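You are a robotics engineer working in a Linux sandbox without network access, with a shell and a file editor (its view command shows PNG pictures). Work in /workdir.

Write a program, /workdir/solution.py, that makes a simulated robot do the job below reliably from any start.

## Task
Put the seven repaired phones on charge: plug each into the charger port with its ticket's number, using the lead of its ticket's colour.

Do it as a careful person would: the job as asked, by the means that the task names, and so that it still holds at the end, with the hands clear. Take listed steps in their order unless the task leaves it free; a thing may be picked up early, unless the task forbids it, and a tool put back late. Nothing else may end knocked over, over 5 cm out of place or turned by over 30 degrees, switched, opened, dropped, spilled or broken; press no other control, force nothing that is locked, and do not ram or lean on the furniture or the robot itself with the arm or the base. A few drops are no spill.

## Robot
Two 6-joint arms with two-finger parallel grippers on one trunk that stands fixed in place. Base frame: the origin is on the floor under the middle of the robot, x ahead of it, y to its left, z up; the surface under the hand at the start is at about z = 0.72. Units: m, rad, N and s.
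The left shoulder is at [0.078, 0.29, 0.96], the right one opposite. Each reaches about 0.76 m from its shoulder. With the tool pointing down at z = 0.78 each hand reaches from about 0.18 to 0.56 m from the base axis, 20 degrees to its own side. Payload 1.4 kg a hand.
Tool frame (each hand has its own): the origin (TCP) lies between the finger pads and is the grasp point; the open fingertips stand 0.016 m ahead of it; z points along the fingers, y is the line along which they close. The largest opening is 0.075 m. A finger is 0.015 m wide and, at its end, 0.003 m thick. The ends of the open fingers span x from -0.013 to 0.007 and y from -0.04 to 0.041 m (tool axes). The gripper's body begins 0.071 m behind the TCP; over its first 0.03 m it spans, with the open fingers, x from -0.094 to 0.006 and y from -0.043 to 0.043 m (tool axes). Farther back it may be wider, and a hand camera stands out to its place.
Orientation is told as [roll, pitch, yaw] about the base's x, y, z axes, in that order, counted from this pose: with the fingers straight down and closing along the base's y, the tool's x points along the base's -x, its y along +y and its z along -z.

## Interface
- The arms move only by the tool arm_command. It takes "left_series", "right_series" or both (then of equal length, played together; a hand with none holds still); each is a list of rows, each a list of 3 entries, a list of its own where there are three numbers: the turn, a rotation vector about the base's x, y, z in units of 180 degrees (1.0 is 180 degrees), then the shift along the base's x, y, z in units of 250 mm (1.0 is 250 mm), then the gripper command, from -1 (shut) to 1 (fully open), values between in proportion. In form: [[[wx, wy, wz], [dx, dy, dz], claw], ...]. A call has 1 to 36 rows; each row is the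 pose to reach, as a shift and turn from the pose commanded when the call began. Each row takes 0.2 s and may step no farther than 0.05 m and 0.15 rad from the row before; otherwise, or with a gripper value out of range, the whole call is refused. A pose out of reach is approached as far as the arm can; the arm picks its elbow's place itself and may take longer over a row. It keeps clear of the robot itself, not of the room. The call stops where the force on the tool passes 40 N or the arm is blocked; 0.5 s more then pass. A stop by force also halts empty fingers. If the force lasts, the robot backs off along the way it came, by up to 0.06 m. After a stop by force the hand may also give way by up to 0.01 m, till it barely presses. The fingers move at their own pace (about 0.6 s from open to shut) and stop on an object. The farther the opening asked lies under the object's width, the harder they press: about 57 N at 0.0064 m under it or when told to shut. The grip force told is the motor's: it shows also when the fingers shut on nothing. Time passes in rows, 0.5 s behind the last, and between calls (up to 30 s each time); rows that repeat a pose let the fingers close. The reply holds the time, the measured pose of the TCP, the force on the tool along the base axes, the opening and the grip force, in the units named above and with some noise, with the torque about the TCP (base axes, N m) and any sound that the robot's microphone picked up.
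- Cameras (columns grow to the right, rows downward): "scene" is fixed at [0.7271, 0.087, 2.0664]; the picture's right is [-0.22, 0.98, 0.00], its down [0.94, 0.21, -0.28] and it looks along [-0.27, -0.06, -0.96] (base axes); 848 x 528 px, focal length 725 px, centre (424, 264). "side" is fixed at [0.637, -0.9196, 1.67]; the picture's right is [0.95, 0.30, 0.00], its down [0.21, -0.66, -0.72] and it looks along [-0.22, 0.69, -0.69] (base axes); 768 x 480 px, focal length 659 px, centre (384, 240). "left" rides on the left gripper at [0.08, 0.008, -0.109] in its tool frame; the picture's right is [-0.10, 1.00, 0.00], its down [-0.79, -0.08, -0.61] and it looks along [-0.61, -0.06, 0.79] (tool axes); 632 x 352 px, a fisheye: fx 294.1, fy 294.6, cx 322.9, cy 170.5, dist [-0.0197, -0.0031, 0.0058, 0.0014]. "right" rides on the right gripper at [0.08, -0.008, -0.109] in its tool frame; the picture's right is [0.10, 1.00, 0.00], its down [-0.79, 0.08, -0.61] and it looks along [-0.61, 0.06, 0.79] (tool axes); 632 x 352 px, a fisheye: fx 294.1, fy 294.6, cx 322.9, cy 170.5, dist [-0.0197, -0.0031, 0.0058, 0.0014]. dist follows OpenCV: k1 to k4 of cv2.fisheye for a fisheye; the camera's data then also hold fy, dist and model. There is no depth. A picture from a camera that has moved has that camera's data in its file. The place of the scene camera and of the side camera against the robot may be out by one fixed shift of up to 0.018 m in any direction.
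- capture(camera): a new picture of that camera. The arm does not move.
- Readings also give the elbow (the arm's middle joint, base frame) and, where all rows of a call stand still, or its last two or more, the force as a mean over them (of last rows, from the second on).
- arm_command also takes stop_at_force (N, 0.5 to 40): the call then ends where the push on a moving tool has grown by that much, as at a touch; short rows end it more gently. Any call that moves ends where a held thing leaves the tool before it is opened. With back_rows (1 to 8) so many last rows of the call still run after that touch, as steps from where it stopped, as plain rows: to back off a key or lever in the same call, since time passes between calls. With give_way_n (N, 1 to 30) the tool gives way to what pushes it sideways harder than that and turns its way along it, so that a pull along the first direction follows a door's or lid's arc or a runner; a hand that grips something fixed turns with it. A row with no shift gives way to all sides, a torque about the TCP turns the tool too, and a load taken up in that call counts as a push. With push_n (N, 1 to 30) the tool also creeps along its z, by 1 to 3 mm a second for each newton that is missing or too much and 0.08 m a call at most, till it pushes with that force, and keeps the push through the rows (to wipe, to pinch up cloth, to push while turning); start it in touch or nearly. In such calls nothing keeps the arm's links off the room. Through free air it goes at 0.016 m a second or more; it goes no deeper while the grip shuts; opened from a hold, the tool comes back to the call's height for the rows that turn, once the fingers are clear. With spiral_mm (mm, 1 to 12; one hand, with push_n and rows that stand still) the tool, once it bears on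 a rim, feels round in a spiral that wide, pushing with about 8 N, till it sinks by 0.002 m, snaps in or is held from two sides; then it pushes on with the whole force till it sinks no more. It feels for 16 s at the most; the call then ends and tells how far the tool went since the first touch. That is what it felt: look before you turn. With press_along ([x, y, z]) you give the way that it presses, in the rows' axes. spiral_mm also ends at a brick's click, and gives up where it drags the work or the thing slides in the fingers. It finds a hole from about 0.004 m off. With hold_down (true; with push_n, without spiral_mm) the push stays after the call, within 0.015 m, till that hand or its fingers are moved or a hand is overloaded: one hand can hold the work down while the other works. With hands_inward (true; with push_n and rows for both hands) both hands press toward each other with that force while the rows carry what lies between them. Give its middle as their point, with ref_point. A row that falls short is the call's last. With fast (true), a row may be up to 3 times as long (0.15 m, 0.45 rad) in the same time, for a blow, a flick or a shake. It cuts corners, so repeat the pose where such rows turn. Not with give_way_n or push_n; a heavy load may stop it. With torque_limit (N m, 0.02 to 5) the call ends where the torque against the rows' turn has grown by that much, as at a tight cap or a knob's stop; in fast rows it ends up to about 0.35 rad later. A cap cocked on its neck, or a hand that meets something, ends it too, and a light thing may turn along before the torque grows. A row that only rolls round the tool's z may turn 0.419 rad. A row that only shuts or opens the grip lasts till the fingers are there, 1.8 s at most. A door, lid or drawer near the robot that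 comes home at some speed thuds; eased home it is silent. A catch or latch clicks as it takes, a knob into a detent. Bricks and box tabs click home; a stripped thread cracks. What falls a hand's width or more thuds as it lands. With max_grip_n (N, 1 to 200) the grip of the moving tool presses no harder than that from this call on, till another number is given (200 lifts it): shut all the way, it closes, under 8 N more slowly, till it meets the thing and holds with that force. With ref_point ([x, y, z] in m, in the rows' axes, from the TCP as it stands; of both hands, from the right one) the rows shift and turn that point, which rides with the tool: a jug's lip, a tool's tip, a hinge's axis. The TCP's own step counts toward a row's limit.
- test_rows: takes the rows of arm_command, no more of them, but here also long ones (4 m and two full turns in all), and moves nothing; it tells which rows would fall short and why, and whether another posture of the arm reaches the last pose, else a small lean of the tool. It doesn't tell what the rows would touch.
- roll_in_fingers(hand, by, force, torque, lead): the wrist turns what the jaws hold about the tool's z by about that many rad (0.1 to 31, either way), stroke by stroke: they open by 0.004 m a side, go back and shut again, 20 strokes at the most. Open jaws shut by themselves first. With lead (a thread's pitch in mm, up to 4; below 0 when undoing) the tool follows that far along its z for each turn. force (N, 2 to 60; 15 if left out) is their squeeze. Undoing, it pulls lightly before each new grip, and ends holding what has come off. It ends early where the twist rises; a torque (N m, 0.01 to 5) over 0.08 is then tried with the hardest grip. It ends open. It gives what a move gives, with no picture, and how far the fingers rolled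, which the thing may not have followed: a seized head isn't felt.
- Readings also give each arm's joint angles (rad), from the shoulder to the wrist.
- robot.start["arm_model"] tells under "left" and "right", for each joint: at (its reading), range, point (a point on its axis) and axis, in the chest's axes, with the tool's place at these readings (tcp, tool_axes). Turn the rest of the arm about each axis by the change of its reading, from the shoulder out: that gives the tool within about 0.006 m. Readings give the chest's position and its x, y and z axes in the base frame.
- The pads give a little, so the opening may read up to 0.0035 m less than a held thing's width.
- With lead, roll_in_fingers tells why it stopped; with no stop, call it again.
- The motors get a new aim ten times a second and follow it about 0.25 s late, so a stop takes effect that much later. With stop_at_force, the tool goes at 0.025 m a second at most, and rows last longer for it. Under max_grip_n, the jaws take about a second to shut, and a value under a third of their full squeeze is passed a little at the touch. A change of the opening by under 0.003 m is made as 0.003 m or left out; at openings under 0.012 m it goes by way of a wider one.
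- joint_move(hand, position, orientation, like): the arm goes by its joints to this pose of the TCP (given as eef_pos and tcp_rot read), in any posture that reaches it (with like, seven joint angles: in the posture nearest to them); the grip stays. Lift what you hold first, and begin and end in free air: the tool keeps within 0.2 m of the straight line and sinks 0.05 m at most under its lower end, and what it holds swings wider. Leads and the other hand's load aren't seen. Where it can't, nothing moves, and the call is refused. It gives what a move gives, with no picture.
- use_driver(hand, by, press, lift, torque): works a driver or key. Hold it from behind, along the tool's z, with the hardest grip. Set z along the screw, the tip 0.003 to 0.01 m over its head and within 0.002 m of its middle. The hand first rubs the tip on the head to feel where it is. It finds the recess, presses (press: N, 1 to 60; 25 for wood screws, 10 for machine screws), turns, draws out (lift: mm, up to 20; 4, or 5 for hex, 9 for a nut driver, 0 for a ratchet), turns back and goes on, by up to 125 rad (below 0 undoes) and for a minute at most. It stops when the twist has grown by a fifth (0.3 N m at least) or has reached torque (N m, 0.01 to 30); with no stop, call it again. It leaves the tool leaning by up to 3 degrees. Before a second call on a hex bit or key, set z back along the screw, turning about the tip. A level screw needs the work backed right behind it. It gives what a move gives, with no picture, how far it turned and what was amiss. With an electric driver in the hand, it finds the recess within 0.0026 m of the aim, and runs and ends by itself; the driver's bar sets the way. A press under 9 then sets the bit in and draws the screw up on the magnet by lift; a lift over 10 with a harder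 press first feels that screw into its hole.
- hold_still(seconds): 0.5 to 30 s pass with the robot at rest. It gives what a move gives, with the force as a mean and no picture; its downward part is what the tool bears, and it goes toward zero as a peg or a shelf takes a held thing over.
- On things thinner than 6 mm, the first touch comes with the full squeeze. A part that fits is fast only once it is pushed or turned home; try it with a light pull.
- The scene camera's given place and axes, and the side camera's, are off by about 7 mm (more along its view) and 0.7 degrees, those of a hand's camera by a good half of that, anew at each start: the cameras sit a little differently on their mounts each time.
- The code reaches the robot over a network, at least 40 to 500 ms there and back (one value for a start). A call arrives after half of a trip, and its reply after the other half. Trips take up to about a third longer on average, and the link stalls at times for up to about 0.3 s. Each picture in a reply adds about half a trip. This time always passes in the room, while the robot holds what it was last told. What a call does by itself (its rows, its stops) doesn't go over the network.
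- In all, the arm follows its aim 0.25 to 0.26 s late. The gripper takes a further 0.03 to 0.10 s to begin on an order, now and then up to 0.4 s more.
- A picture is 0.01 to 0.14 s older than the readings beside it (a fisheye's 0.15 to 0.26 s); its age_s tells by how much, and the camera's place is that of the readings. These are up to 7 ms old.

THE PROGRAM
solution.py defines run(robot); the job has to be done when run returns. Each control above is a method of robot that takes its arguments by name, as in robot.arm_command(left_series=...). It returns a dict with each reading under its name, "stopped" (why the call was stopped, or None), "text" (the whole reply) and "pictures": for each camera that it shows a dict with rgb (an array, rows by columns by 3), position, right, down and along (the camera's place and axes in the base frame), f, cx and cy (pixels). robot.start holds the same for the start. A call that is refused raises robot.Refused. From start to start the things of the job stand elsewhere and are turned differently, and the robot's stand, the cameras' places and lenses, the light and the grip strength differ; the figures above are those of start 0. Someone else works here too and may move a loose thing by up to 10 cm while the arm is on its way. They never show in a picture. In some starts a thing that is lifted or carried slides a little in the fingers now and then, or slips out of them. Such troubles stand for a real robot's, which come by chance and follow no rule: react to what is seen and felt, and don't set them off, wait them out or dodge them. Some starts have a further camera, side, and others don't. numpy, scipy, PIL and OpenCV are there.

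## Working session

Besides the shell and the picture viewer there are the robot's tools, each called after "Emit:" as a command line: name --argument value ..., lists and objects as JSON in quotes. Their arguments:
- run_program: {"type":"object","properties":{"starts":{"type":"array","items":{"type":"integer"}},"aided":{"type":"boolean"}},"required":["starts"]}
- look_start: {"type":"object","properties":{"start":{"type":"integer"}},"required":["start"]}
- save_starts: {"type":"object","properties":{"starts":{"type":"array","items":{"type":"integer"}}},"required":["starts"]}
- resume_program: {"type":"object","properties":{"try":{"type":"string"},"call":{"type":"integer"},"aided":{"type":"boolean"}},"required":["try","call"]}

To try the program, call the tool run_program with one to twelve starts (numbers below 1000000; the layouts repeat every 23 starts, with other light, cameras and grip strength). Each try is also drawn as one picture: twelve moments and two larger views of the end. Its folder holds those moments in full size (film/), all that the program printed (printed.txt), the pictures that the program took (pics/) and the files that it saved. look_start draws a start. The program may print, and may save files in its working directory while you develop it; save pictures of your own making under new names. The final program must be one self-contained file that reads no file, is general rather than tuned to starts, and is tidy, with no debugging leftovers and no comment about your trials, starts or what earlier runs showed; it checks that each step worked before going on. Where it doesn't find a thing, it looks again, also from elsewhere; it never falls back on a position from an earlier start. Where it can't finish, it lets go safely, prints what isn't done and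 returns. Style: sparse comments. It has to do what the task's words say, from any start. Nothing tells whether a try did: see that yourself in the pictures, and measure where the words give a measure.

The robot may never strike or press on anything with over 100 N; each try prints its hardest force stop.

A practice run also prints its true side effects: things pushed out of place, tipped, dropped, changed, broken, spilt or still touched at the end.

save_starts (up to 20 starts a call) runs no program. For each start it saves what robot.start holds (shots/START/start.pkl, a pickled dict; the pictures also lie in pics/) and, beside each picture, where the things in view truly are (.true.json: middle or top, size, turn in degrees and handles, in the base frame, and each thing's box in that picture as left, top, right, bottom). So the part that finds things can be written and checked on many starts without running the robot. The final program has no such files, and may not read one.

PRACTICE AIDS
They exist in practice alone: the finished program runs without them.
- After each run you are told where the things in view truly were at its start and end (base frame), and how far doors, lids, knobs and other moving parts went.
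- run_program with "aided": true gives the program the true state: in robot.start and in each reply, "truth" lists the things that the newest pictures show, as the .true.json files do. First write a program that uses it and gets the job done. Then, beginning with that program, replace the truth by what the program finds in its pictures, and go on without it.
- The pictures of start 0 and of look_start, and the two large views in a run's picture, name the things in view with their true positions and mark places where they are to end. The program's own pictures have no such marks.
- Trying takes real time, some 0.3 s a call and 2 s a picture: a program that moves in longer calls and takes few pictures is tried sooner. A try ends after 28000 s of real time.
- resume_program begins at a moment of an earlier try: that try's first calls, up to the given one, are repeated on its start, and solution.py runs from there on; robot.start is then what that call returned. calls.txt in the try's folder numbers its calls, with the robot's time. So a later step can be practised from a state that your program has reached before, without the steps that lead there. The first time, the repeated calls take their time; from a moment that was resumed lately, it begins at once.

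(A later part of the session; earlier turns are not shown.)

```bash
cd /workdir; cat src/e_plan.py src/f_insert.py
```

```text
# ---------------------------------------------------------------- grips and routes

TRAVEL_HEIGHT, CARRY_HEIGHT, HANGING_HEIGHT = 0.085, 0.05, 0.545
HIGH_FRONT, HIGH_ACROSS, HIGH_SIDES = 0.35, 0.15, (-0.43, 0.47)
LEAD_SPAN = 0.40
RESTING_X, SPACING = -0.085, 0.044
DESCENT = ((-0.063, 1, 0.545), (-0.063, 1, 0.42), (-0.128, 1, 0.33), (-0.143, 0.6, 0.22), (-0.113, 0.15, 0.11))
ASIDE = {NARROW: 0.047, WIDE: -0.047}
LANDING_X, LANDING_ASIDE, NEAR_RACK = -0.11, 0.026, 0.465
ROOM_SIDES = (-0.50, 0.53)
WORKING_LEAN, LEANS = 25, (25, 12, 0, -10)
INSET = 3 * MM

Grip = namedtuple('Grip', 'arm lean backwards')


def tip_of(kind):
    return X * (kind.length / 2 + kind.shell)


def seated_pose(port, kind):
    return frame(port - X * kind.length / 2)


def fingertip_height(tool):
    return apply(tool, [FINGER_TIP, FINGER_FRONT[0]])[:, 2].min()


def grip_pose(place, kind, grip, along=0.0, lift=0.0):
    """The tool pose whose fingertips stand `lift` over the table at the rear of a plug that lies at `place`."""
    tool = hand(0, 0, 0, lean=grip.lean)
    shift = X * (INSET + along - kind.length / 2 - apply(tool, FINGER_TIP)[0]) + Z * (lift - fingertip_height(tool))
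    return flat(*place[:2, 3], 0, heading(place) + np.pi * grip.backwards) @ shifted(tool, shift)


def clear_of_room(tool):
    corners = np.vstack([FINGER_BACK, FINGER_FRONT + Y * FINGER_BACK]) + Y * 0.012
    x, y, z = apply(tool, np.vstack([corners, corners * [1, -1, 1], (0.09, 0, -0.11), (0, 0, -0.2)])).T
    top = np.where(abs(y) < CHARGER[1, 1] + 0.01, CHARGER[1, 2], TICKET_Z) + 4 * MM
    return not ((x > -2 * MM) & (z < top)).any() and ROOM_SIDES[0] < y.min() and y.max() < ROOM_SIDES[1]


def can_work_at(arm, tool):
    return clear_of_room(tool) and arm.can_reach(tool) and arm.can_reach(shifted(tool, Z * 0.05))


def grips(arms, thing, leans=LEANS, directions=(False, True)):
    """The grips by which a plug or a strand can be taken from the table, the best first."""
    for backwards, lean, arm in itertools.product(directions, leans, arms):
        if can_work_at(arm, grip_pose(thing.pose, thing.kind, Grip(arm, lean, backwards))):
            yield Grip(arm, lean, backwards)


def can_take_up(taker, arm, spot):
    """Whether the taker can get its working grip on the plug that the arm lays there, though it swings a little."""
    yaws = [1.3 * heading(spot) + swing for swing in (-0.2, 0.2)] + [0.6 * SIDES[taker.side]] * (taker is not arm)
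    places = [flat(spot[0, 3] - 5 * MM, spot[1, 3], 0, yaw) for yaw in yaws]
    return all(can_work_at(taker, grip_pose(place, arm.held.kind, Grip(taker, WORKING_LEAN, False))) for place in places)


def opening_for(view, plug, grip):
    """How much of other leads the fingertips would meet beside the plug, and the opening with which that is least."""
    foot, options = flat(*plug.pose[:2, 3], 2 * MM, heading(plug.pose) + np.pi * grip.backwards), []

    def clutter(ys, weights):
        x, y = np.meshgrid((INSET - plug.kind.length / 2) / MM + np.arange(-2, 12), ys)
        return np.mean(view.cover(apply(foot, MM * np.dstack([x, y, 0 * x])), plug.colour), (1, 2)) @ weights

    for spare in (14, 8):
        half = (plug.kind.width / MM + spare) / 2
        under, between = half + np.arange(-1, 5), np.arange(-half, half + 1)
        met = clutter(np.r_[under, -under], (1, 1, 0.3)) + clutter(between, (0, 1, 0.3))
        options.append((met - 0.003 * spare, 2 * half * MM))
    note('clutter', np.array(options)[:, 0] * 100)  #D
    return min(options)


def grip_at_port(arm, kind, port):
    tool = grip_pose(seated_pose(port, kind), kind, Grip(arm, WORKING_LEAN, False))
    return shifted(tool, Z * (port[2] - kind.height / 2))


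def can_insert(arm, kind, port):
    tool = grip_at_port(arm, kind, port)
    return arm.can_reach(shifted(tool, X * 0.015)) and arm.can_reach(shifted(tool, Z * 0.04 - X * 0.04))


def centred(pose):
    """A held plug's pose in the tool's frame; the jaws centre it and square it to themselves."""
    x, y = pose[:3, 0] * [1, 0, 1], Y * np.sign(pose[1, 1])
    return frame(pose[:3, 3] * [1, 0, 1], squared(np.c_[x, y, np.cross(x, y)]))


def aloft(arm, tool, z):
    """A tool pose taken up to height z: the higher it is, the more the hand levels out and turns along its arm."""
    side, (x, y) = SIDES[arm.side], tool[:2, 3]
    base_x, base_y, _ = apply(arm.calibration.rack, tool[:3, 3])
    yaw = np.arctan2(-tool[0, 1], tool[1, 1])
    lean = np.degrees(np.arctan2(tool[:2, 2] @ [np.cos(yaw), np.sin(yaw)], -tool[2, 2]))
    x += max(0, HIGH_FRONT - base_x) * ramp(z, 0.05, 0.2)
    y += (np.clip(y, *HIGH_SIDES) - y + side * max(0, -HIGH_ACROSS - side * base_y)) * ramp(z, 0.05, 0.3)
    share, across = ramp(z, 0.05, 0.5), ramp(-side * base_y, -0.03, HIGH_ACROSS)
    return hand(x, y, z, yaw - share * (yaw + 0.7 * side * across), lean + share * (87 + 8 * across - lean))


def ascent(arm):
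    """The way straight up, till the whole lead hangs free of the others."""
    start = arm.pose
    return [aloft(arm, shifted(start, X * share * (DESCENT[0][0] - start[0, 3])), z)
            for share, z in np.linspace((0, start[2, 3]), (1, HANGING_HEIGHT), 8)[1:]]


def descent(arm, spot, aside):
    """The way down to a spot by which the hanging end lands beside it, with the bight behind them both."""
    ahead = np.clip(NEAR_RACK - arm.calibration.rack[0, 3], 0, 0.02)
    places = [(apply(spot, (x + ahead - spot[0, 3], share * aside, 0)), z) for x, share, z in DESCENT]
    return [aloft(arm, frame(place, spot[:3, :3]) @ inv(arm.held.pose), z) for place, z in places]


def arch(arm, goal, anchor, top):
    """Poses that carry a plug high enough for its lead to clear the others, without tugging the far end."""
    start = arm.pose @ arm.held.pose
    way, route = gap(goal, start), []
    for share in np.linspace(0, 1, 7):
        pose = nudged(start, share * way)
        if 0 < share < 1 and abs(way[4]) > 0.1:
            pose[0, 3] = min(pose[0, 3], -0.1)
        free = np.sqrt(max((LEAD_SPAN - 0.04) ** 2 - norm(pose[:2, 3] - anchor) ** 2, 0))
        route.append(aloft(arm, pose @ inv(arm.held.pose), max(CARRY_HEIGHT + 0.015, min(free, abs(way[4]), top))))
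    return route + [shifted(goal, Z * max(0, CARRY_HEIGHT - goal[2, 3])) @ inv(arm.held.pose)]


# ---------------------------------------------------------------- what to move next

LANES = np.arange(-0.40, 0.43, 0.01)
BEAM, STEP_COST, MOST_DETOURS = 300, 1.0, 2
BIGHTS_FROM, FRONT_SPREAD, BACK_SPREAD = -0.15, (-0.028, 0.022), (-0.075, 0.02)

Lie = namedtuple('Lie', 'lane low high back_low back_high loose')


def twin(key):
    return key[0], NARROW if key[1] is WIDE else WIDE


def closeness(distance, scale):
    return np.exp(-(distance / scale) ** 2)


def laid(lane, loose):
    """How a lead lies that is let down in a lane."""
    return Lie(lane, *(lane + spread for spread in FRONT_SPREAD + BACK_SPREAD), loose)


def crowding(lies, lanes, for_good=False):
    """How much these leads are in the way of laying another one down in each lane.

    One that stays there should cover no loose lead, nor one that will be finished before it."""
    lane, low, high, back_low, back_high, loose = np.array(lies).T[:, :, None]
    own = laid(lanes, True)
    front = np.maximum(np.maximum(low - own.high, own.low - high), 0)
    back = np.maximum(back_low - own.back_high, own.back_low - back_high)
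    cost = 3 * closeness(front, 0.017) + ramp(-back, -0.02, 0.035) * np.where(loose, 1.4 if for_good else 0.5, 0.1)
    inner = (loose == 0) & (lane * lanes > 0) & (abs(lane) < abs(lanes))
    return (cost + 1.4 * for_good * inner * closeness(lane - lanes, 0.11)).sum(0)


def can_hang(arm, lane, slack=0.0):
    """Whether the arm can hold a lead up over this lane."""
    across = -SIDES[arm.side] * (lane + arm.calibration.rack[1, 3])
    return (across < HIGH_ACROSS - 0.03 + slack) & (SIDES[arm.side] * (lane - arm.range[arm.side == 'right']) > 0)


class Bench:
    """Where the plugs are and where they belong. A plug's key is its colour and kind."""

    def __init__(self, arms):
        self.arms = arms
        self.ports, self.inserters, self.loose, self.seated, self.pulled_out = {}, {}, {}, set(), set()
        self.traces, self.sides, self.detours, self.used_spots = {}, {}, Counter(), defaultdict(list)

    def assign(self, key, port):
        """Notes a plug's port and the arms that can put it in, the handier one first."""
        arms = sorted(self.arms, key=lambda arm: -SIDES[arm.side] * (port[1] + arm.calibration.rack[1, 3]))
        self.ports[key], self.inserters[key] = port, [arm for arm in arms if can_insert(arm, key[1], port)] or arms[:1]

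    def place(self, key):
        return self.loose[key].pose[:2, 3] if key in self.loose else self.ports[key][:2]

    def loose_keys(self, colour):
        return [(colour, kind) for kind in (NARROW, WIDE) if (colour, kind) not in self.seated]

    def guess(self, key, place):
        self.seated.discard(key)
        self.loose[key] = Plug(*key, flat(min(place[0], -0.05), place[1], key[1].height / 2), 9.0, 0.0)

    def seat(self, key):
        self.seated.add(key)
        del self.loose[key]

    def home(self, colour):
        """The lane in which a lead lies when its narrow plug is in its phone."""
        return self.ports[colour, NARROW][1] + SPACING / 2

    def beside(self, key):
        """The clear lane for a plug whose twin is seated."""
        return self.ports[twin(key)][1] + SPACING * np.sign(ASIDE[twin(key)[1]]) * self.sides.get(key[0], 1)

    def room(self, key, side):
        """How far to one side of its phone a lead's wide plug may lie, clear of other leads and of those to come."""
        y = self.ports[key][1]
        limits = [side * (port - y) - (0.034 if side > 0 else 0.046) for port in PHONE_Y if side * (port - y) > 0.01]
        fronts = [side * (np.array(self.lie(colour)[1:3]) - y) for colour in COLOURS if colour != key[0]]
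        return min([0.086] + limits + [front.min() - 0.02 for front in fronts if front.max() > 0.01])

    def lie(self, colour):
        ends, loose = np.array([self.place((colour, kind)) for kind in KINDS]), len(self.loose_keys(colour)) == 2
        usual = laid(ends[:, 1].mean() if loose else self.home(colour), loose)
        x, y = (self.traces.get(colour, ends) if loose else ends).T
        front = np.r_[y[x > BIGHTS_FROM], ends[:, 1] - 6 * MM, ends[:, 1] + 6 * MM]
        back = y[x <= BIGHTS_FROM] if (x <= BIGHTS_FROM).sum() > 30 else usual[3:5]
        return Lie(usual.lane, min(front), max(front), min(back), max(back), loose)

    def free_lanes(self, others, arms):
        """The lanes that these arms serve and that are freer than those next to them, the freest first."""
        cost = np.where(np.any([can_hang(arm, LANES) for arm in arms], 0), crowding(others, LANES), np.inf)
        best = (cost <= np.r_[np.inf, cost[:-1]]) & (cost < np.r_[cost[1:], np.inf])
        return sorted(zip(cost[best], LANES[best]))

    def lanes_for(self, colour, lie, others, may_detour):
        """Where a loose lead may go next, with the cost: to its phone, or aside for now."""
        here, home = lie.lane, self.home(colour)
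        arms = [arm for arm in self.arms if can_hang(arm, here, 0.04)]
        lanes = [(cost, lane) for cost, lane in self.free_lanes(others, arms) if abs(lane - here) > 0.04][:4 * may_detour]
        if len(arms) == 2 or any(arm in self.inserters[colour, NARROW] and can_hang(arm, home) for arm in arms):
            return lanes + [(crowding(others, home, True)[0], home)]
        shared = LANES[can_hang(self.arms[0], LANES) & can_hang(self.arms[1], LANES)]
        return lanes + [min(zip(crowding(others, shared), shared))]

    def next_shift(self, reluctance):
        """The lead to move next and its lane.

        A lead that is plugged in at both ends would cover loose plugs, so each is first brought to its phone.
        This is the first step of the cheapest way to do so that a beam search finds."""
        left = lambda lies: [k for k, lie in enumerate(lies) if lie.loose and COLOURS[k] in reluctance]
        beam = [(0, (), tuple(map(self.lie, COLOURS)))]
        while left(beam[0][2]):
            plans = {lies: (cost, steps, lies) for cost, steps, lies in beam if not left(lies)}
            for cost, steps, lies in beam:
                for k in left(lies):
                    colour = COLOURS[k]
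                    may_detour = self.detours[colour] + sum(step[0] == colour for step in steps) < MOST_DETOURS
                    for price, lane in self.lanes_for(colour, lies[k], lies[:k] + lies[k + 1:], may_detour):
                        after = lies[:k] + (laid(lane, lane != self.home(colour)),) + lies[k + 1:]
                        price += cost + STEP_COST + reluctance[colour] * (not steps)
                        if after not in plans or price < plans[after][0]:
                            plans[after] = price, steps + ((colour, lane),), after
            beam = sorted(plans.values(), key=lambda plan: plan[0] + STEP_COST * len(left(plan[2])))[:BEAM]
        self.whole = beam[0]  #D
        return beam[0][1][0]

    def resting_spots(self, arm, wish, taker=None):
        """Poses near the wish in which the arm might lay the held plug down for the taker, with their cost."""
        key, other = arm.held[:2], self.place(twin(arm.held[:2]))
        # A plug that is laid well to the side of its seated twin keeps its place best when it points away from it.
        slant = lambda y: (twin(key) in self.seated) * np.sign(y - other[1]) * 0.65 * ramp(abs(y - other[1]), 0.04, 0.105)
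        lanes = [y for y in wish + 0.01 * np.array(sorted(range(-40, 41), key=abs)) if arm.range[0] < y < arm.range[1]]
        wish = next((y for y in lanes if not taker or can_take_up(taker, arm, flat(RESTING_X + 0.015, y, 0, slant(y)))), lanes[0])
        shunned = np.array([self.place(k) for k in self.ports if k != key])
        spots = []
        for x, y in itertools.product(RESTING_X + np.arange(-7, 3) * 0.01, [y for y in lanes if abs(y - wish) < 0.155]):
            away = abs(y - wish) + 0.7 * abs(x - RESTING_X) + 4 * abs(slant(y)) * max(0, RESTING_X - x)
            crowd = closeness(norm((shunned - [x, y]) * [0.6, 1], axis=1), 0.022).sum()
            stale = sum(closeness(norm(spot - [x, y]), 0.015) for spot in self.used_spots[key])
            stretch = max(0, norm([x, y] - other) - LEAD_SPAN)
            spots.append((away + 0.5 * crowd + 0.04 * stale + 10 * stretch, x, y))
        for yaw in (0, 0.6, -0.6, 1.2, -1.2, 1.7, -1.7, 2.3, -2.3):
            poses = [(cost, flat(x, y, key[1].height / 2, slant(y) + yaw)) for cost, x, y in sorted(spots)]
            if any(can_work_at(arm, pose @ inv(arm.held.pose)) for _, pose in poses[:60:4]):
                return poses
        raise Trouble('there is no place to lay it')


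def clearest(spots, arm, taker, views=()):
    """The best of the spots that the arm can reach. The held lead hides each point from one of the views at most."""
    held, cost, best = arm.held, np.array([cost for cost, _ in spots]), (np.inf, None)
    if views:
        patch = np.mgrid[-30:39:2, -24:25:2, 2:10:7].reshape(3, -1, 2).T * MM
        weight = closeness(norm((patch[0, :, :2] - (4 * MM, 0)) / (30, 19), axis=1), MM)
        patches = np.array([apply(flat(*pose[:2, 3], 0, heading(pose)), patch) for _, pose in spots])
        own, others, hidden = np.swapaxes([view.cover(patches, held.colour) for view in views], 0, 1)
        cost += 1.3 * np.average(others.max((0, 2)) + (own + 0.3 * hidden)[:, :, 0].min(0), 1, weight)
    for k in cost.argsort():
        pose = spots[k][1]
        if cost[k] < best[0] and can_work_at(arm, pose @ inv(held.pose)):
            penalty = 0 if can_take_up(taker or arm, arm, pose) else 0.12
            best = min(best, (cost[k] + penalty, pose), key=lambda option: option[0])
    if best[1] is None:
        raise Trouble('there is no place to lay it')
    return best[1]

# ---------------------------------------------------------------- pushing a plug in

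FLEX = 0.33 * MM
STANDOFF = 0.022
AIMS = [(0, 0), (0, -0.7), (0.8, 0), (-0.8, 0), (0, 1), (0, -2)]


class Missed(Trouble):
    """The plug didn't go in and is back in front of its port."""


class Insertion:
    """Brings the tip of the held plug into a port by feel, through the arm's soft joints."""

    def __init__(self, arm, port):
        self.arm, self.port, self.kind = arm, port, arm.held.kind
        self.trim, self.clicked = np.zeros(3), False

    @property
    def tip(self):
        return apply(self.arm.held.pose, tip_of(self.kind))

    def tool_at(self, offset):
        return frame(self.port + offset - tip_of(self.kind)) @ inv(self.arm.held.pose)

    @property
    def offset(self):
        return apply(self.arm.pose, self.tip) - self.port

    def withdraw(self, rise=0.0):
        here = self.offset * [1, 1, 0] + Z * (self.offset[2] + rise)
        self.arm.move(self.tool_at(here), self.tool_at(here * Z - X * STANDOFF), self.tool_at(-X * STANDOFF), stride=0.008)

    def press(self, centre, steps):
        """Each step is a shift ahead and a shift up from the centre, in mm, and a push in N; tells the depth."""
        aims = [self.arm.aim_for(self.tool_at(centre + self.trim + X * (x * MM + push * FLEX) + Z * z * MM),
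                                 X * push, self.tip) for x, z, push in steps]
        stopped, heard = self.arm.play(aims)
        self.clicked |= 'snap' in heard
        depth, _, height = self.offset
        if not self.clicked and self.arm.opening < self.kind.width - 4 * MM:
            raise Trouble('it left the fingers')
        over = depth > self.kind.shell + MM and height > 3.5 * MM
        if not self.clicked and (stopped or over or depth > self.kind.shell + 11 * MM):
            note('astray', self.offset)  #D
            self.withdraw(0.015 * over)
            raise Missed('it jammed or slid past its port')
        return depth

    def steer(self, aim, gain):
        self.trim += gain * np.clip(aim - self.offset, -3 * MM, 3 * MM) * [0, 1, 1]

    def straighten(self):
        """A plug that sticks halfway in is tilted in the fingers by as much as the hand stands too high."""
        held, (depth, _, height) = self.arm.held, self.offset
        if not self.clicked and depth > 6 * MM and abs(height) > 1.5 * MM:
            tilt = np.clip(0.8 * height / norm(self.tip - FINGER_TIP), -0.1, 0.13)
            note('straighten', np.degrees(tilt))  #D
            self.arm.held = held._replace(pose=frame(FINGER_TIP, turn(Y * tilt)) @ shifted(held.pose, -FINGER_TIP))
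            self.trim[2] /= 2

    def run(self):
        self.press(np.zeros(3), [(x, 0, 0) for x in (-16, -11, -7, -4)])
        note('near', self.offset)  #D
        self.steer(np.zeros(3), 0.8)
        face = self.press(np.zeros(3), [(-2, 0, 0), (0, 0, 1), (1, 0, 2)])
        note('touch', self.offset)  #D
        self.steer(np.zeros(3), 0.4)
        for y, z in AIMS:
            aim = np.array([min(face, 4 * MM), y * MM, z * MM + np.clip(0.5 * (face - 1.0 * MM), -2 * MM, 1.5 * MM)])
            sweep = [(0, z, 2.5) for z in (0, 2.5, 5, 5, 2.5, 0, -2.5, -5, -5, -2, 1, 2.5, 0)]
            pulse = [(1, 0, 5), (2, 0, 8), (2, 0, 10), (2, 0, 10), (2, 0, 10), (1, 0, 5), (0, 0, 2)]
            depth = self.press(aim, [(-4, 0, 0), (-4, 0, 0), (-2, 0, 0)] + sweep + pulse)
            note('try', aim, self.offset, self.trim)  #D
            if self.clicked or depth > min(face, 1.8 * MM) + 1.2 * MM:
                if self.push_home(face):
                    return
            else:
                face = min(face, depth)
            self.steer(aim, 0.5)
        self.withdraw()
        raise Missed('it would not go into its port')

    def push_home(self, face):
        """Pushes ever harder, rocking the plug a little, till it clicks."""
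        for push, rock in ((15, 0), (18, 0), (21, 3), (24, 3)):
            if self.clicked:
                break
            shares = ((1, 0, 0.3), (2, 0, 0.55), (3, 1, 0.8), (4, 1, 1), (4, -1, 1), (4, -1, 1), (3, 0, 0.7),
                      (2, 0, 0.4), (1, 0, 0.1))
            depth = self.press(self.offset, [(x, z * rock, share * push) for x, z, share in shares])
            note('push', push, self.offset)  #D
            self.straighten()
            if depth < face + 2 * MM:
                break
        return self.clicked
```

```bash
cd /workdir; sed -n 1,400p src/g_job.py
```

```text
# ---------------------------------------------------------------- looking and moving about

LOOKOUTS = ((-0.07, 0.25, 0.21, 25), (-0.19, 0.30, 0.17, 15), (-0.19, 0.09, 0.17, 15))
FURTHER_LOOKOUTS = ((-0.12, 0.04, 0.15, 0), (-0.12, 0.18, 0.15, 0), (-0.12, 0.33, 0.15, 0),
                    (-0.2, 0.33, 0.2, -12), (-0.2, 0.1, 0.2, -12))
PARKING = {'left': 0.47, 'right': -0.43}
SEATED_WITHIN = 4 * MM


class Observer:
    """Moves the hands about and keeps the bench up to date with what their cameras show."""

    def __init__(self, robot):
        self.calibration = Calibration()
        self.arms = [Arm(robot, side, self.calibration) for side in SIDES]
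        self.bench = Bench(self.arms)
        self.edges, self.disturbed = rack_edges([0] * 7), False

    def make_way(self, arm):
        """Parks the other hand, after raising it as straight as its arm allows."""
        for other in 2 * [other for other in self.arms if other is not arm]:
            park = hand(0.26, self.calibration.rack[1, 3] + PARKING[other.side], 0.98, lean=10)
            if norm(gap(park, other.reading)[3:]) > 0.03:
                raised = shifted(other.reading, Z * max(0, 0.86 - other.reading[2, 3]))
                way = [other.chain.inverse(nudged(raised, share * gap(park, raised))) for share in (0, 0.1, 0.2, 0.4, 1)]
                aims = [joints for joints, miss in way if miss < 1e-3 and other.chain.room(joints) > 0]
                other.play(aims[:1] + [way[-1][0]], 0.04, rest=0)

    def follow(self, arm, route, goal, **pace):
        """To the goal by way of the route, as far as that is within reach and clear of the robot's body."""
        route = [shifted(pose, X * np.clip(-arm.body_gap(pose, arm.solve(pose)[0]), 0, 0.15)) for pose in route]
        arm.move(*(pose for pose in route if arm.solve(pose)[1] > 0), goal, **pace)

    def travel(self, arm, goal, height=TRAVEL_HEIGHT, **pace):
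        start, end = (shifted(pose, Z * max(0, height - pose[2, 3])) for pose in (arm.pose, goal))
        way = gap(end, start)
        shares = np.linspace(0, 1, 7) if norm(way[3:5]) > 0.03 else []
        self.follow(arm, [nudged(start, share * way) for share in shares], goal, **pace)

    def track(self, arm, rgb, hidden):
        """Corrects the hand's pose by the rack's edges in its picture; tells whether they were found."""
        expected, bare = self.calibration.tool(arm) @ arm.mount, np.ones(len(self.edges.points), bool)
        for key in self.bench.seated:
            bare &= norm(self.edges.points - self.bench.ports[key], axis=1) > 0.015
        edges = Edges(*(column[bare] for column in self.edges))
        for spread, reach in (((0.008, 0.003), 6), ((0.03, 0.01), 16)):
            fit = track_rack(arm.lens, grey_of(rgb), expected, edges, hidden, spread, reach)
            self.tracked = fit.matched, fit.share, gap(fit.pose, expected) * 1e3  #D
            if fit.share > 0.5:
                self.calibration.update(arm, fit)
                arm.correction = gap(fit.pose @ inv(arm.mount), self.calibration.tool(arm))
                return True
        return False

    def look(self, arm):
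        rgb, fingers = arm.picture(), finger_mask(arm.lens, arm.mount, arm.opening)
        if not self.track(arm, rgb, grown(fingers, 3)):
            note('lost', *self.tracked)  #D
            arm.play([])
            rgb = arm.picture()
            self.track(arm, rgb, grown(fingers, 3))
        view = View(arm.lens, rgb, arm.pose @ arm.mount, fingers)
        note('look', arm.side, *self.tracked, view=view, arm=arm)  #D
        return view

    def look_from(self, arm, x, y, z, lean):
        """A view from about there, or from as near as the arm gets."""
        self.make_way(arm)
        y = np.clip(y, arm.range[0] + 0.02, arm.range[1] - 0.02)
        poses = [hand(x + ahead, y, z, lean=lean) for ahead in np.arange(0, 0.15, 0.02)]
        arm.set_jaws(FULL_OPENING)
        with suppress(Trouble):
            self.travel(arm, next(filter(arm.can_reach, poses), poses[0]))
        return self.look(arm)

    def look_out(self, arm, lookout):
        x, y, z, lean = lookout
        return self.look_from(arm, x, 0.03 + SIDES[arm.side] * y, z, lean)

    def arm_for(self, y):
        return self.arms[bool(y + self.calibration.rack[1, 3] < 0)]

    def look_at_bights(self, y):
        return self.look_from(self.arm_for(y), -0.24, y, 0.17, -15)

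    def look_down_on(self, point):
        return self.look_from(self.arm_for(point[1]), min(point[0], 0) - 0.04, point[1], 0.11, 0)

    def locate_rack(self):
        for arm in self.arms:
            for x, y, z in ((0.38, 0.19, 0.93), (0.33, 0.12, 0.97), (0.43, 0.26, 0.95)):
                arm.play([arm.chain.inverse(hand(x, y * SIDES[arm.side], z))[0]])
                grey = grey_of(arm.picture())
                arm.find_mount()
                hidden = grown(finger_mask(arm.lens, arm.mount, arm.opening), 3)
                fit = find_rack(arm.lens, grey, arm.reading @ arm.mount, self.edges, hidden)
                note('rack', fit.matched, fit.share)  #D
                if fit.matched > 100 and fit.share > 0.65:
                    self.calibration.update(arm, fit)
                    break
            else:
                raise Trouble('the rack was not found')

    def look_round(self):
        views = []
        for arm in self.arms:
            views += [self.look_out(arm, lookout) for lookout in LOOKOUTS]
            views += [self.look_at_bights(y) for y in (0.12, 0.33, -0.08, -0.28) if self.arm_for(y) is arm]
        return views

    def survey(self):
        views, tickets = self.look_round(), []
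        for arm in self.arms:
            arm.find_mount()
        for slot in range(7):
            ticket = self.read_ticket(slot, views, tickets)
            tickets.append(ticket)
            self.bench.assign((ticket.colour, WIDE), charger_port(ticket.number))
            self.bench.assign((ticket.colour, NARROW), phone_port(slot))
        note('tickets', [(t.colour, int(t.number)) for t in tickets], 'rack', self.calibration.rack[:2, 3])  #D
        self.edges = rack_edges([ticket.skew for ticket in tickets])
        self.note_leads(views)

    def note_leads(self, views):
        """Updates how all leads lie, and searches for the plugs of loose leads that the views don't show."""
        bench, missing = self.bench, []
        for colour in COLOURS:
            seen, keys = self.note_plugs(colour, views), bench.loose_keys(colour)
            if len(keys) == 2:
                bench.traces[colour] = trace(colour, views)
                missing += [key for key in keys if key[1] not in seen]
        for key in missing:
            if key not in bench.loose:
                bench.guess(key, bench.place(twin(key)))
        for key in missing:
            self.search(key, 4)
        self.disturbed = False

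    def read_ticket(self, slot, views, others):
        for x, z in ((-0.04, 0.15), (-0.08, 0.12), (-0.02, 0.19), (None, None)):
            readings = [ticket for ticket in (read_ticket(view, slot) for view in views) if ticket and all(
                ticket.colour != other.colour and ticket.number != other.number for other in others)]
            if readings:
                return max(readings, key=lambda ticket: ticket.clarity)
            if x is not None:
                views = [self.look_from(self.arm_for(PHONE_Y[slot]), x, PHONE_Y[slot], z, WORKING_LEAN)]
        raise Trouble('a ticket could not be read')

    def sightings(self, colour, views):
        """The places where something like a loose plug of this colour shows, each with its fits and their weights."""
        bench, places = self.bench, []
        taken = [seated_pose(bench.ports[key], key[1])[:3, 3] for key in bench.seated if key[0] == colour]
        taken += [(arm.pose @ arm.held.pose)[:3, 3] for arm in self.arms if arm.held]
        for view in views:
            for fits in view.plugs(colour):
                best = min(fits, key=lambda plug: plug.misfit)
                point = best.pose[:3, 3]
                ray = view.pose[:3, 3] - point
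                if (best.seen < 0.45 or ray[2] < 0.33 * norm(ray)
                        or any(norm(np.cross(seat - point, ray)) < 0.022 * norm(ray) for seat in taken)
                        or colour == 'white' and (ray[2] < 0.5 * norm(ray) or apply(self.calibration.rack, point)[0] < BODY_FRONT)):
                    continue
                place = next((place for place in places if norm(place[0][1][0].pose[:3, 3] - point) < 0.015), None)
                if place is None:
                    places.append(place := [])
                place.append((best.seen / (ray @ ray), fits))
        return places

    def note_plugs(self, colour, views, leeway=0.04, reach=np.inf):
        """Updates where this lead's loose plugs lie; tells the kinds that were seen.

        A poor fit, as of a tilted plug, counts only within `leeway` of where that plug last was,
        and a good one within `reach`."""
        keys = [key for key in self.bench.loose_keys(colour) if not any(arm.held and arm.held[:2] == key for arm in self.arms)]
        places = self.sightings(colour, views) if keys else []
        merit, best = np.zeros((len(places), len(keys))), {}
        for (i, place), (k, key) in itertools.product(enumerate(places), enumerate(keys)):
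            fits = [(weight * np.exp(-10 * fits[key[1] is NARROW].misfit), fits[key[1] is NARROW]) for weight, fits in place]
            best[i, k] = plug = max(fits, key=lambda fit: fit[0])[1]
            moved = norm(plug.pose[:2, 3] - self.bench.place(key))
            if plug.misfit < (0.55 if moved < leeway else 0.2) and moved < reach:
                merit[i, k] = sum(fit[0] for fit in fits) * (1 + closeness(moved, 0.03))
        seen = [best[pair] for pair in zip(*linear_sum_assignment(-merit)) if merit[pair] > 0]
        for plug in seen:
            self.bench.loose[plug[:2]] = plug
            note('plug', colour, plug.kind.name, plug.pose[:2, 3], np.degrees(heading(plug.pose)), plug.misfit, plug.seen, len(places))  #D
        return [plug.kind for plug in seen]

    def search(self, key, looks):
        """Looks for a plug from more and more places, the nearest first; tells whether it was found."""
        (colour, kind), last = key, self.bench.place(key)
        lookouts = sorted(itertools.product(self.arms, LOOKOUTS + FURTHER_LOOKOUTS),
                          key=lambda item: abs(SIDES[item[0].side] * item[1][1] - last[1]))
        views = [self.look_down_on(last)]
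        for arm, lookout in lookouts[:looks]:
            if kind in self.note_plugs(colour, views[-1:]):
                return True
            views.append(self.look_out(arm, lookout))
        return kind in self.note_plugs(colour, views, leeway=0.3)

    def how_far_out(self, view, key):
        """How far a plug stands out from its seat, with its phone if that was drawn along; infinite if it isn't there."""
        home = seated_pose(self.bench.ports[key], key[1])
        fit = lambda back: view.fit_plug(*key, shifted(home, -X * back), ((X * MM,), ()), close=True)
        good = lambda plug: plug.misfit < 0.35 and plug.seen > 0.35
        plug = fit(0)
        if not good(plug) or home[0, 3] - plug.pose[0, 3] > SEATED_WITHIN:
            backs = np.arange(0, 0.045 if key[1] is NARROW else 0.015, 0.009)
            plug = min(map(fit, backs), key=lambda plug: (not good(plug), plug.misfit))
        note('seat', key[0], key[1].name, gap(plug.pose, home)[3:], plug.misfit, plug.seen)  #D
        return home[0, 3] - plug.pose[0, 3] if good(plug) else np.inf


# ---------------------------------------------------------------- handling one plug

SEEMING_TILT = np.radians(2.5)


class Handler(Observer):
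    """Picks plugs up, carries them, lays them down and plugs them in."""

    def take(self, key, arms, careful):
        """Lifts a plug off the table; tells the arm, whether the plug sits fit for its port and whether a lead crossed it."""
        options = lambda: grips(arms, self.bench.loose[key], directions=(False,) if careful else (False, True))
        for _ in range(4):
            grip = next(options(), None)
            if grip is None:
                self.search(key, 2)
                if not any(options()):
                    raise Trouble('it lies out of reach')
            elif found := self.approach(key, grip):
                view, plug, crossed = found
                clutter, opening = opening_for(view, plug, grip)
                if careful and clutter > 0.1:
                    raise Trouble('a lead lies in the way')
                self.close_on(grip, plug, opening)
                if not 4.6 * MM < grip.arm.opening < WIDE.width + (1.6 if crossed else 0.8) * MM:
                    raise Trouble('the fingers did not close on it alone')
                if twin(key) in self.bench.seated and abs(grip.arm.opening - twin(key)[1].width) < 0.8 * MM:
                    raise Trouble('the fingers closed on its other plug')
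                return grip.arm, self.take_up(plug, grip, crossed), crossed
        raise Trouble('it could not be made out')

    def approach(self, key, grip):
        """Brings the open fingers over a plug and looks at it closely; tells nothing if it doesn't lie as planned."""
        (colour, kind), arm = key, grip.arm
        note('== pick', colour, kind.name, arm.side, grip.lean, grip.backwards, True)  #D
        planned = self.bench.loose[key].pose
        self.make_way(arm)
        arm.set_jaws(kind.width + 14 * MM)
        hovers = [grip_pose(planned, kind, grip, along, 0.05) for along in (-0.03, -0.015, 0)]
        self.travel(arm, next(filter(arm.can_reach, hovers), hovers[-1]))
        overview = self.look(arm)
        if kind not in self.note_plugs(colour, [overview], reach=0.15):
            if not self.search(key, 4):
                raise Trouble('it was not found')
            return None
        pose = self.bench.loose[key].pose
        pose = pose @ flat(0, 0, 0, np.pi * (pose[:3, 0] @ planned[:3, 0] < -0.85))
        change = gap(pose, planned)
        if norm(change[3:]) > 0.035 or abs(change[2]) > 0.5 or not can_work_at(arm, grip_pose(pose, kind, grip)):
            return None
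        self.travel(arm, grip_pose(pose, kind, grip, lift=0.018), 0.05)
        view = self.look(arm)
        plug, reverse = (view.fit_plug(colour, kind, pose @ flat(0, 0, 0, yaw), close=True) for yaw in (0, np.pi))
        if plug.misfit > 0.2:
            on_edge = kind._replace(width=kind.height, height=kind.width)
            upright = view.fit_plug(colour, on_edge, shifted(pose, Z * (kind.width - kind.height) / 2), close=True)
            if upright.misfit < 0.5 * plug.misfit:
                plug = upright
                note('upright')  #D
        note('close', plug.misfit, reverse.misfit, plug.seen, overview.crossed(self.bench.loose[key]), 'crossed', view.crossed(plug))  #D
        if plug.misfit > min(0.55, 1.5 * reverse.misfit + 0.02):
            self.bench.loose[key] = min(plug, reverse, key=lambda fit: fit.misfit)._replace(kind=kind)
            return None
        return view, plug._replace(kind=kind), view.crossed(plug) > 12

    def close_on(self, grip, thing, opening):
        arm = grip.arm
        if abs(opening - arm.opening) > 3 * MM:
            arm.work_jaws(opening)
        sag = arm.force[2], round((arm.commanded - arm.reading)[2, 3] * 2e3, 1)  #D
        arm.touch_down(grip_pose(thing.pose, thing.kind, grip, -arm.overreach, -3 * MM))
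        note('down', gap(arm.pose, grip_pose(thing.pose, thing.kind, grip)) * 1e3, 'F', arm.force[2], 'sag', sag)  #D
        arm.work_jaws(0)
        note('width', arm.opening * 1e3)  #D

    def take_up(self, plug, grip, crossed):
        """Measures how the plug sits in the fingers and lifts it; tells whether it sits fit for its port."""
        arm, kind = grip.arm, plug.kind
        lying = centred(inv(arm.pose) @ plug.pose)
        view = self.look(arm)
        height, guess = fingertip_height(arm.pose), arm.pose @ lying
        guess = flat(*guess[:2, 3], kind.height / 2 + (height if height < 1.8 * MM else 0), heading(guess))
        plug = view.fit_plug(plug.colour, kind, guess, ((guess[:3, 0] * MM,), ()), close=True)
        inset = apply(inv(plug.pose) @ arm.pose, FINGER_TIP)[0] + kind.length / 2
        arm.held = plug._replace(pose=centred(inv(arm.pose) @ (plug.pose if plug.misfit < 0.35 else guess)))
        note('held', height * 1e3, inset * 1e3, gap(plug.pose, guess)[3:], plug.misfit, plug.seen, arm.overreach * 1e3)  #D
        square = grip[1:] == (WORKING_LEAN, False) and plug.misfit < 0.35 and abs(arm.opening - kind.width) < 1.3 * MM
        arm.overreach = np.clip(arm.overreach + 0.5 * square * (inset - INSET), -2 * MM, 5 * MM)
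        fit = square and -3 * MM < inset < (6.2 if kind is WIDE else 9) * MM
        arm.squeeze = FIRM if fit and not crossed else GENTLE
        self.lift(arm, -0.035 * crossed * guess[:3, 0])
        arm.squeeze = FIRM if fit else GENTLE
        return fit

    def lift(self, arm, draw):
        """Draws what is held out from under other leads, then raises it."""
        route = [pose for pose in (shifted(arm.pose, Z * 3 * MM + draw * share) for share in (0, 0.5, 1))
                 if can_work_at(arm, pose)] or [arm.pose]
        arm.move(*route, shifted(route[-1], Z * (CARRY_HEIGHT - route[-1][2, 3])), stride=0.012, rest=0)

    def take_by_cable(self, key, skip):
        """Takes a lead by its cable, near a plug that can't be gripped; tells the arm."""
        colour, kind = key
        view = self.look_down_on(apply(self.bench.loose[key].pose, -0.025 * X))
        self.note_plugs(colour, [view], reach=0.1)
        plug, anchored = self.bench.loose[key], twin(key) in self.bench.seated
        point = apply(plug.pose, -0.025 * X)[:2]
        usable = lambda strand: not anchored or runs_into(strand, plug)
        strands = list(filter(usable, view.strands(colour, point)))
        arms = sorted(self.arms, key=lambda arm: arm is not self.arm_for(point[1]))
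        choices = ((strand, grip) for strand in strands[3 * skip:] or strands for grip in grips(arms, strand, (12, 0, -10, 25)))
        strand, grip = next(choices, (None, None))
        if strand is None:
            self.search(key, 16)
            raise Trouble('no bare stretch of its cable was found')
        arm = grip.arm
        note('== cable', colour, kind.name, arm.side, grip.lean, grip.backwards, strand.pose[:2, 3], strand.distance, len(strands))  #D
        self.make_way(arm)
        arm.set_jaws(14 * MM)
        self.travel(arm, grip_pose(strand.pose, CABLE, grip, lift=0.03))
        changes = [gap(seen.pose, strand.pose) for seen in filter(usable, self.look(arm).strands(colour, point))]
        change = min(changes, key=lambda change: norm(change[3:]), default=np.ones(6))
        if norm(change[3:]) < 0.02:
            strand = strand._replace(pose=nudged(strand.pose, np.r_[0, 0, np.arctan(np.tan(change[2])), change[3:]]))
        self.close_on(grip, strand, 14 * MM)
        if not 0.5 * MM < arm.opening < 7.5 * MM:
            raise Trouble('the fingers did not close on its cable alone')
        end = strand.pose @ flat(np.clip(strand.distance + 0.025, 0.03, 0.06), 0, 1.5 * MM)
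        arm.held = Plug(colour, kind, inv(arm.pose) @ end, 0.0, 0.0)
        self.lift(arm, -0.045 * end[:3, 0])
        return arm

    def press_home(self, key, out):
        """Grips a plug that stands `out` from its seat and pushes it in."""
        (_, kind), port, arm = key, self.bench.ports[key], self.bench.inserters[key][0]
        note('== press', key[0], kind.name, out)  #D
        tool = shifted(grip_at_port(arm, kind, port), -X * out)
        self.make_way(arm)
        arm.set_jaws(kind.width + 8 * MM)
        self.travel(arm, shifted(tool, Z * 0.025))
        self.look(arm)
        arm.move(tool, stride=0.006)
        arm.work_jaws(0)
        note('width', arm.opening * 1e3)  #D
        if abs(arm.opening - kind.width) > 1.3 * MM:
            raise Trouble('the fingers did not close on it alone')
        arm.held = Plug(*key, centred(inv(arm.pose) @ shifted(seated_pose(port, kind), -X * out)), 0.0, 0.0)
        arm.squeeze = FIRM
        insertion = Insertion(arm, port)
        insertion.press(np.zeros(3), [(x / MM, 0, 2) for x in np.arange(kind.shell - out, kind.shell - 3 * MM, 3 * MM)])
        insertion.push_home(-np.inf)
        self.leave_seated(arm)

    def carry(self, arm, goal, top):
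        self.follow(arm, arch(arm, goal, self.bench.place(twin(arm.held[:2])), top), goal @ inv(arm.held.pose), ease=3)

    def hang_over(self, arm, spot, aside, goal):
        """Lifts the whole lead clear of the others and lets it down at the spot; the held plug ends at the goal."""
        up, down = ascent(arm), descent(arm, spot, aside)
        arm.move(*up, ease=6, rest=0)
        across = [shifted(down[0], Y * (y - down[0][1, 3])) for y in np.linspace(up[-1][1, 3], down[0][1, 3], 5)[1:-1]]
        arm.move(*(aloft(arm, pose, HANGING_HEIGHT) for pose in across), down[0], ease=7, rest=12)
        self.follow(arm, down, goal @ inv(arm.held.pose), stride=0.024, ease=5)

    def hang_at_phone(self, arm):
        """Lets the lead down at its phone, and again if its wide plug lands where a narrow end will run over it."""
        bench, key, side, aside = self.bench, arm.held[:2], 1, ASIDE[NARROW]
        spot = self.standoff(key)
        lookouts = [frame((x, spot[1, 3], 0.085), turn(Y * 0.35)) for x in (-0.1, -0.085, -0.07, -0.055)]
        lookout = next((pose for pose in lookouts if arm.can_reach(pose @ inv(arm.held.pose))), lookouts[-1])
        for _ in range(4):
            bench.sides[key[0]] = side
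            bench.guess(twin(key), (LANDING_X, spot[1, 3] + side * LANDING_ASIDE))
            self.hang_over(arm, spot, side * aside, lookout)
            if arm.opening < 0.4 * MM:
                raise Trouble('it left the fingers')
            view = self.look(arm)
            self.check_lane(view, key[0])
            if not self.note_plugs(key[0], [view], leeway=0.015):
                note('unseen')  #D
                aside += 0.012
                continue
            landed = bench.loose[twin(key)].pose
            ends, slant = side * (apply(landed, np.outer([-0.012, 0.02], X))[:, 1] - spot[1, 3]), side * heading(landed)
            # A lead that hangs face down curls the other way, and comes to lie across its own wide plug.
            curled = 0.008 < ends.mean() - aside + 0.03 * slant < 0.07
```

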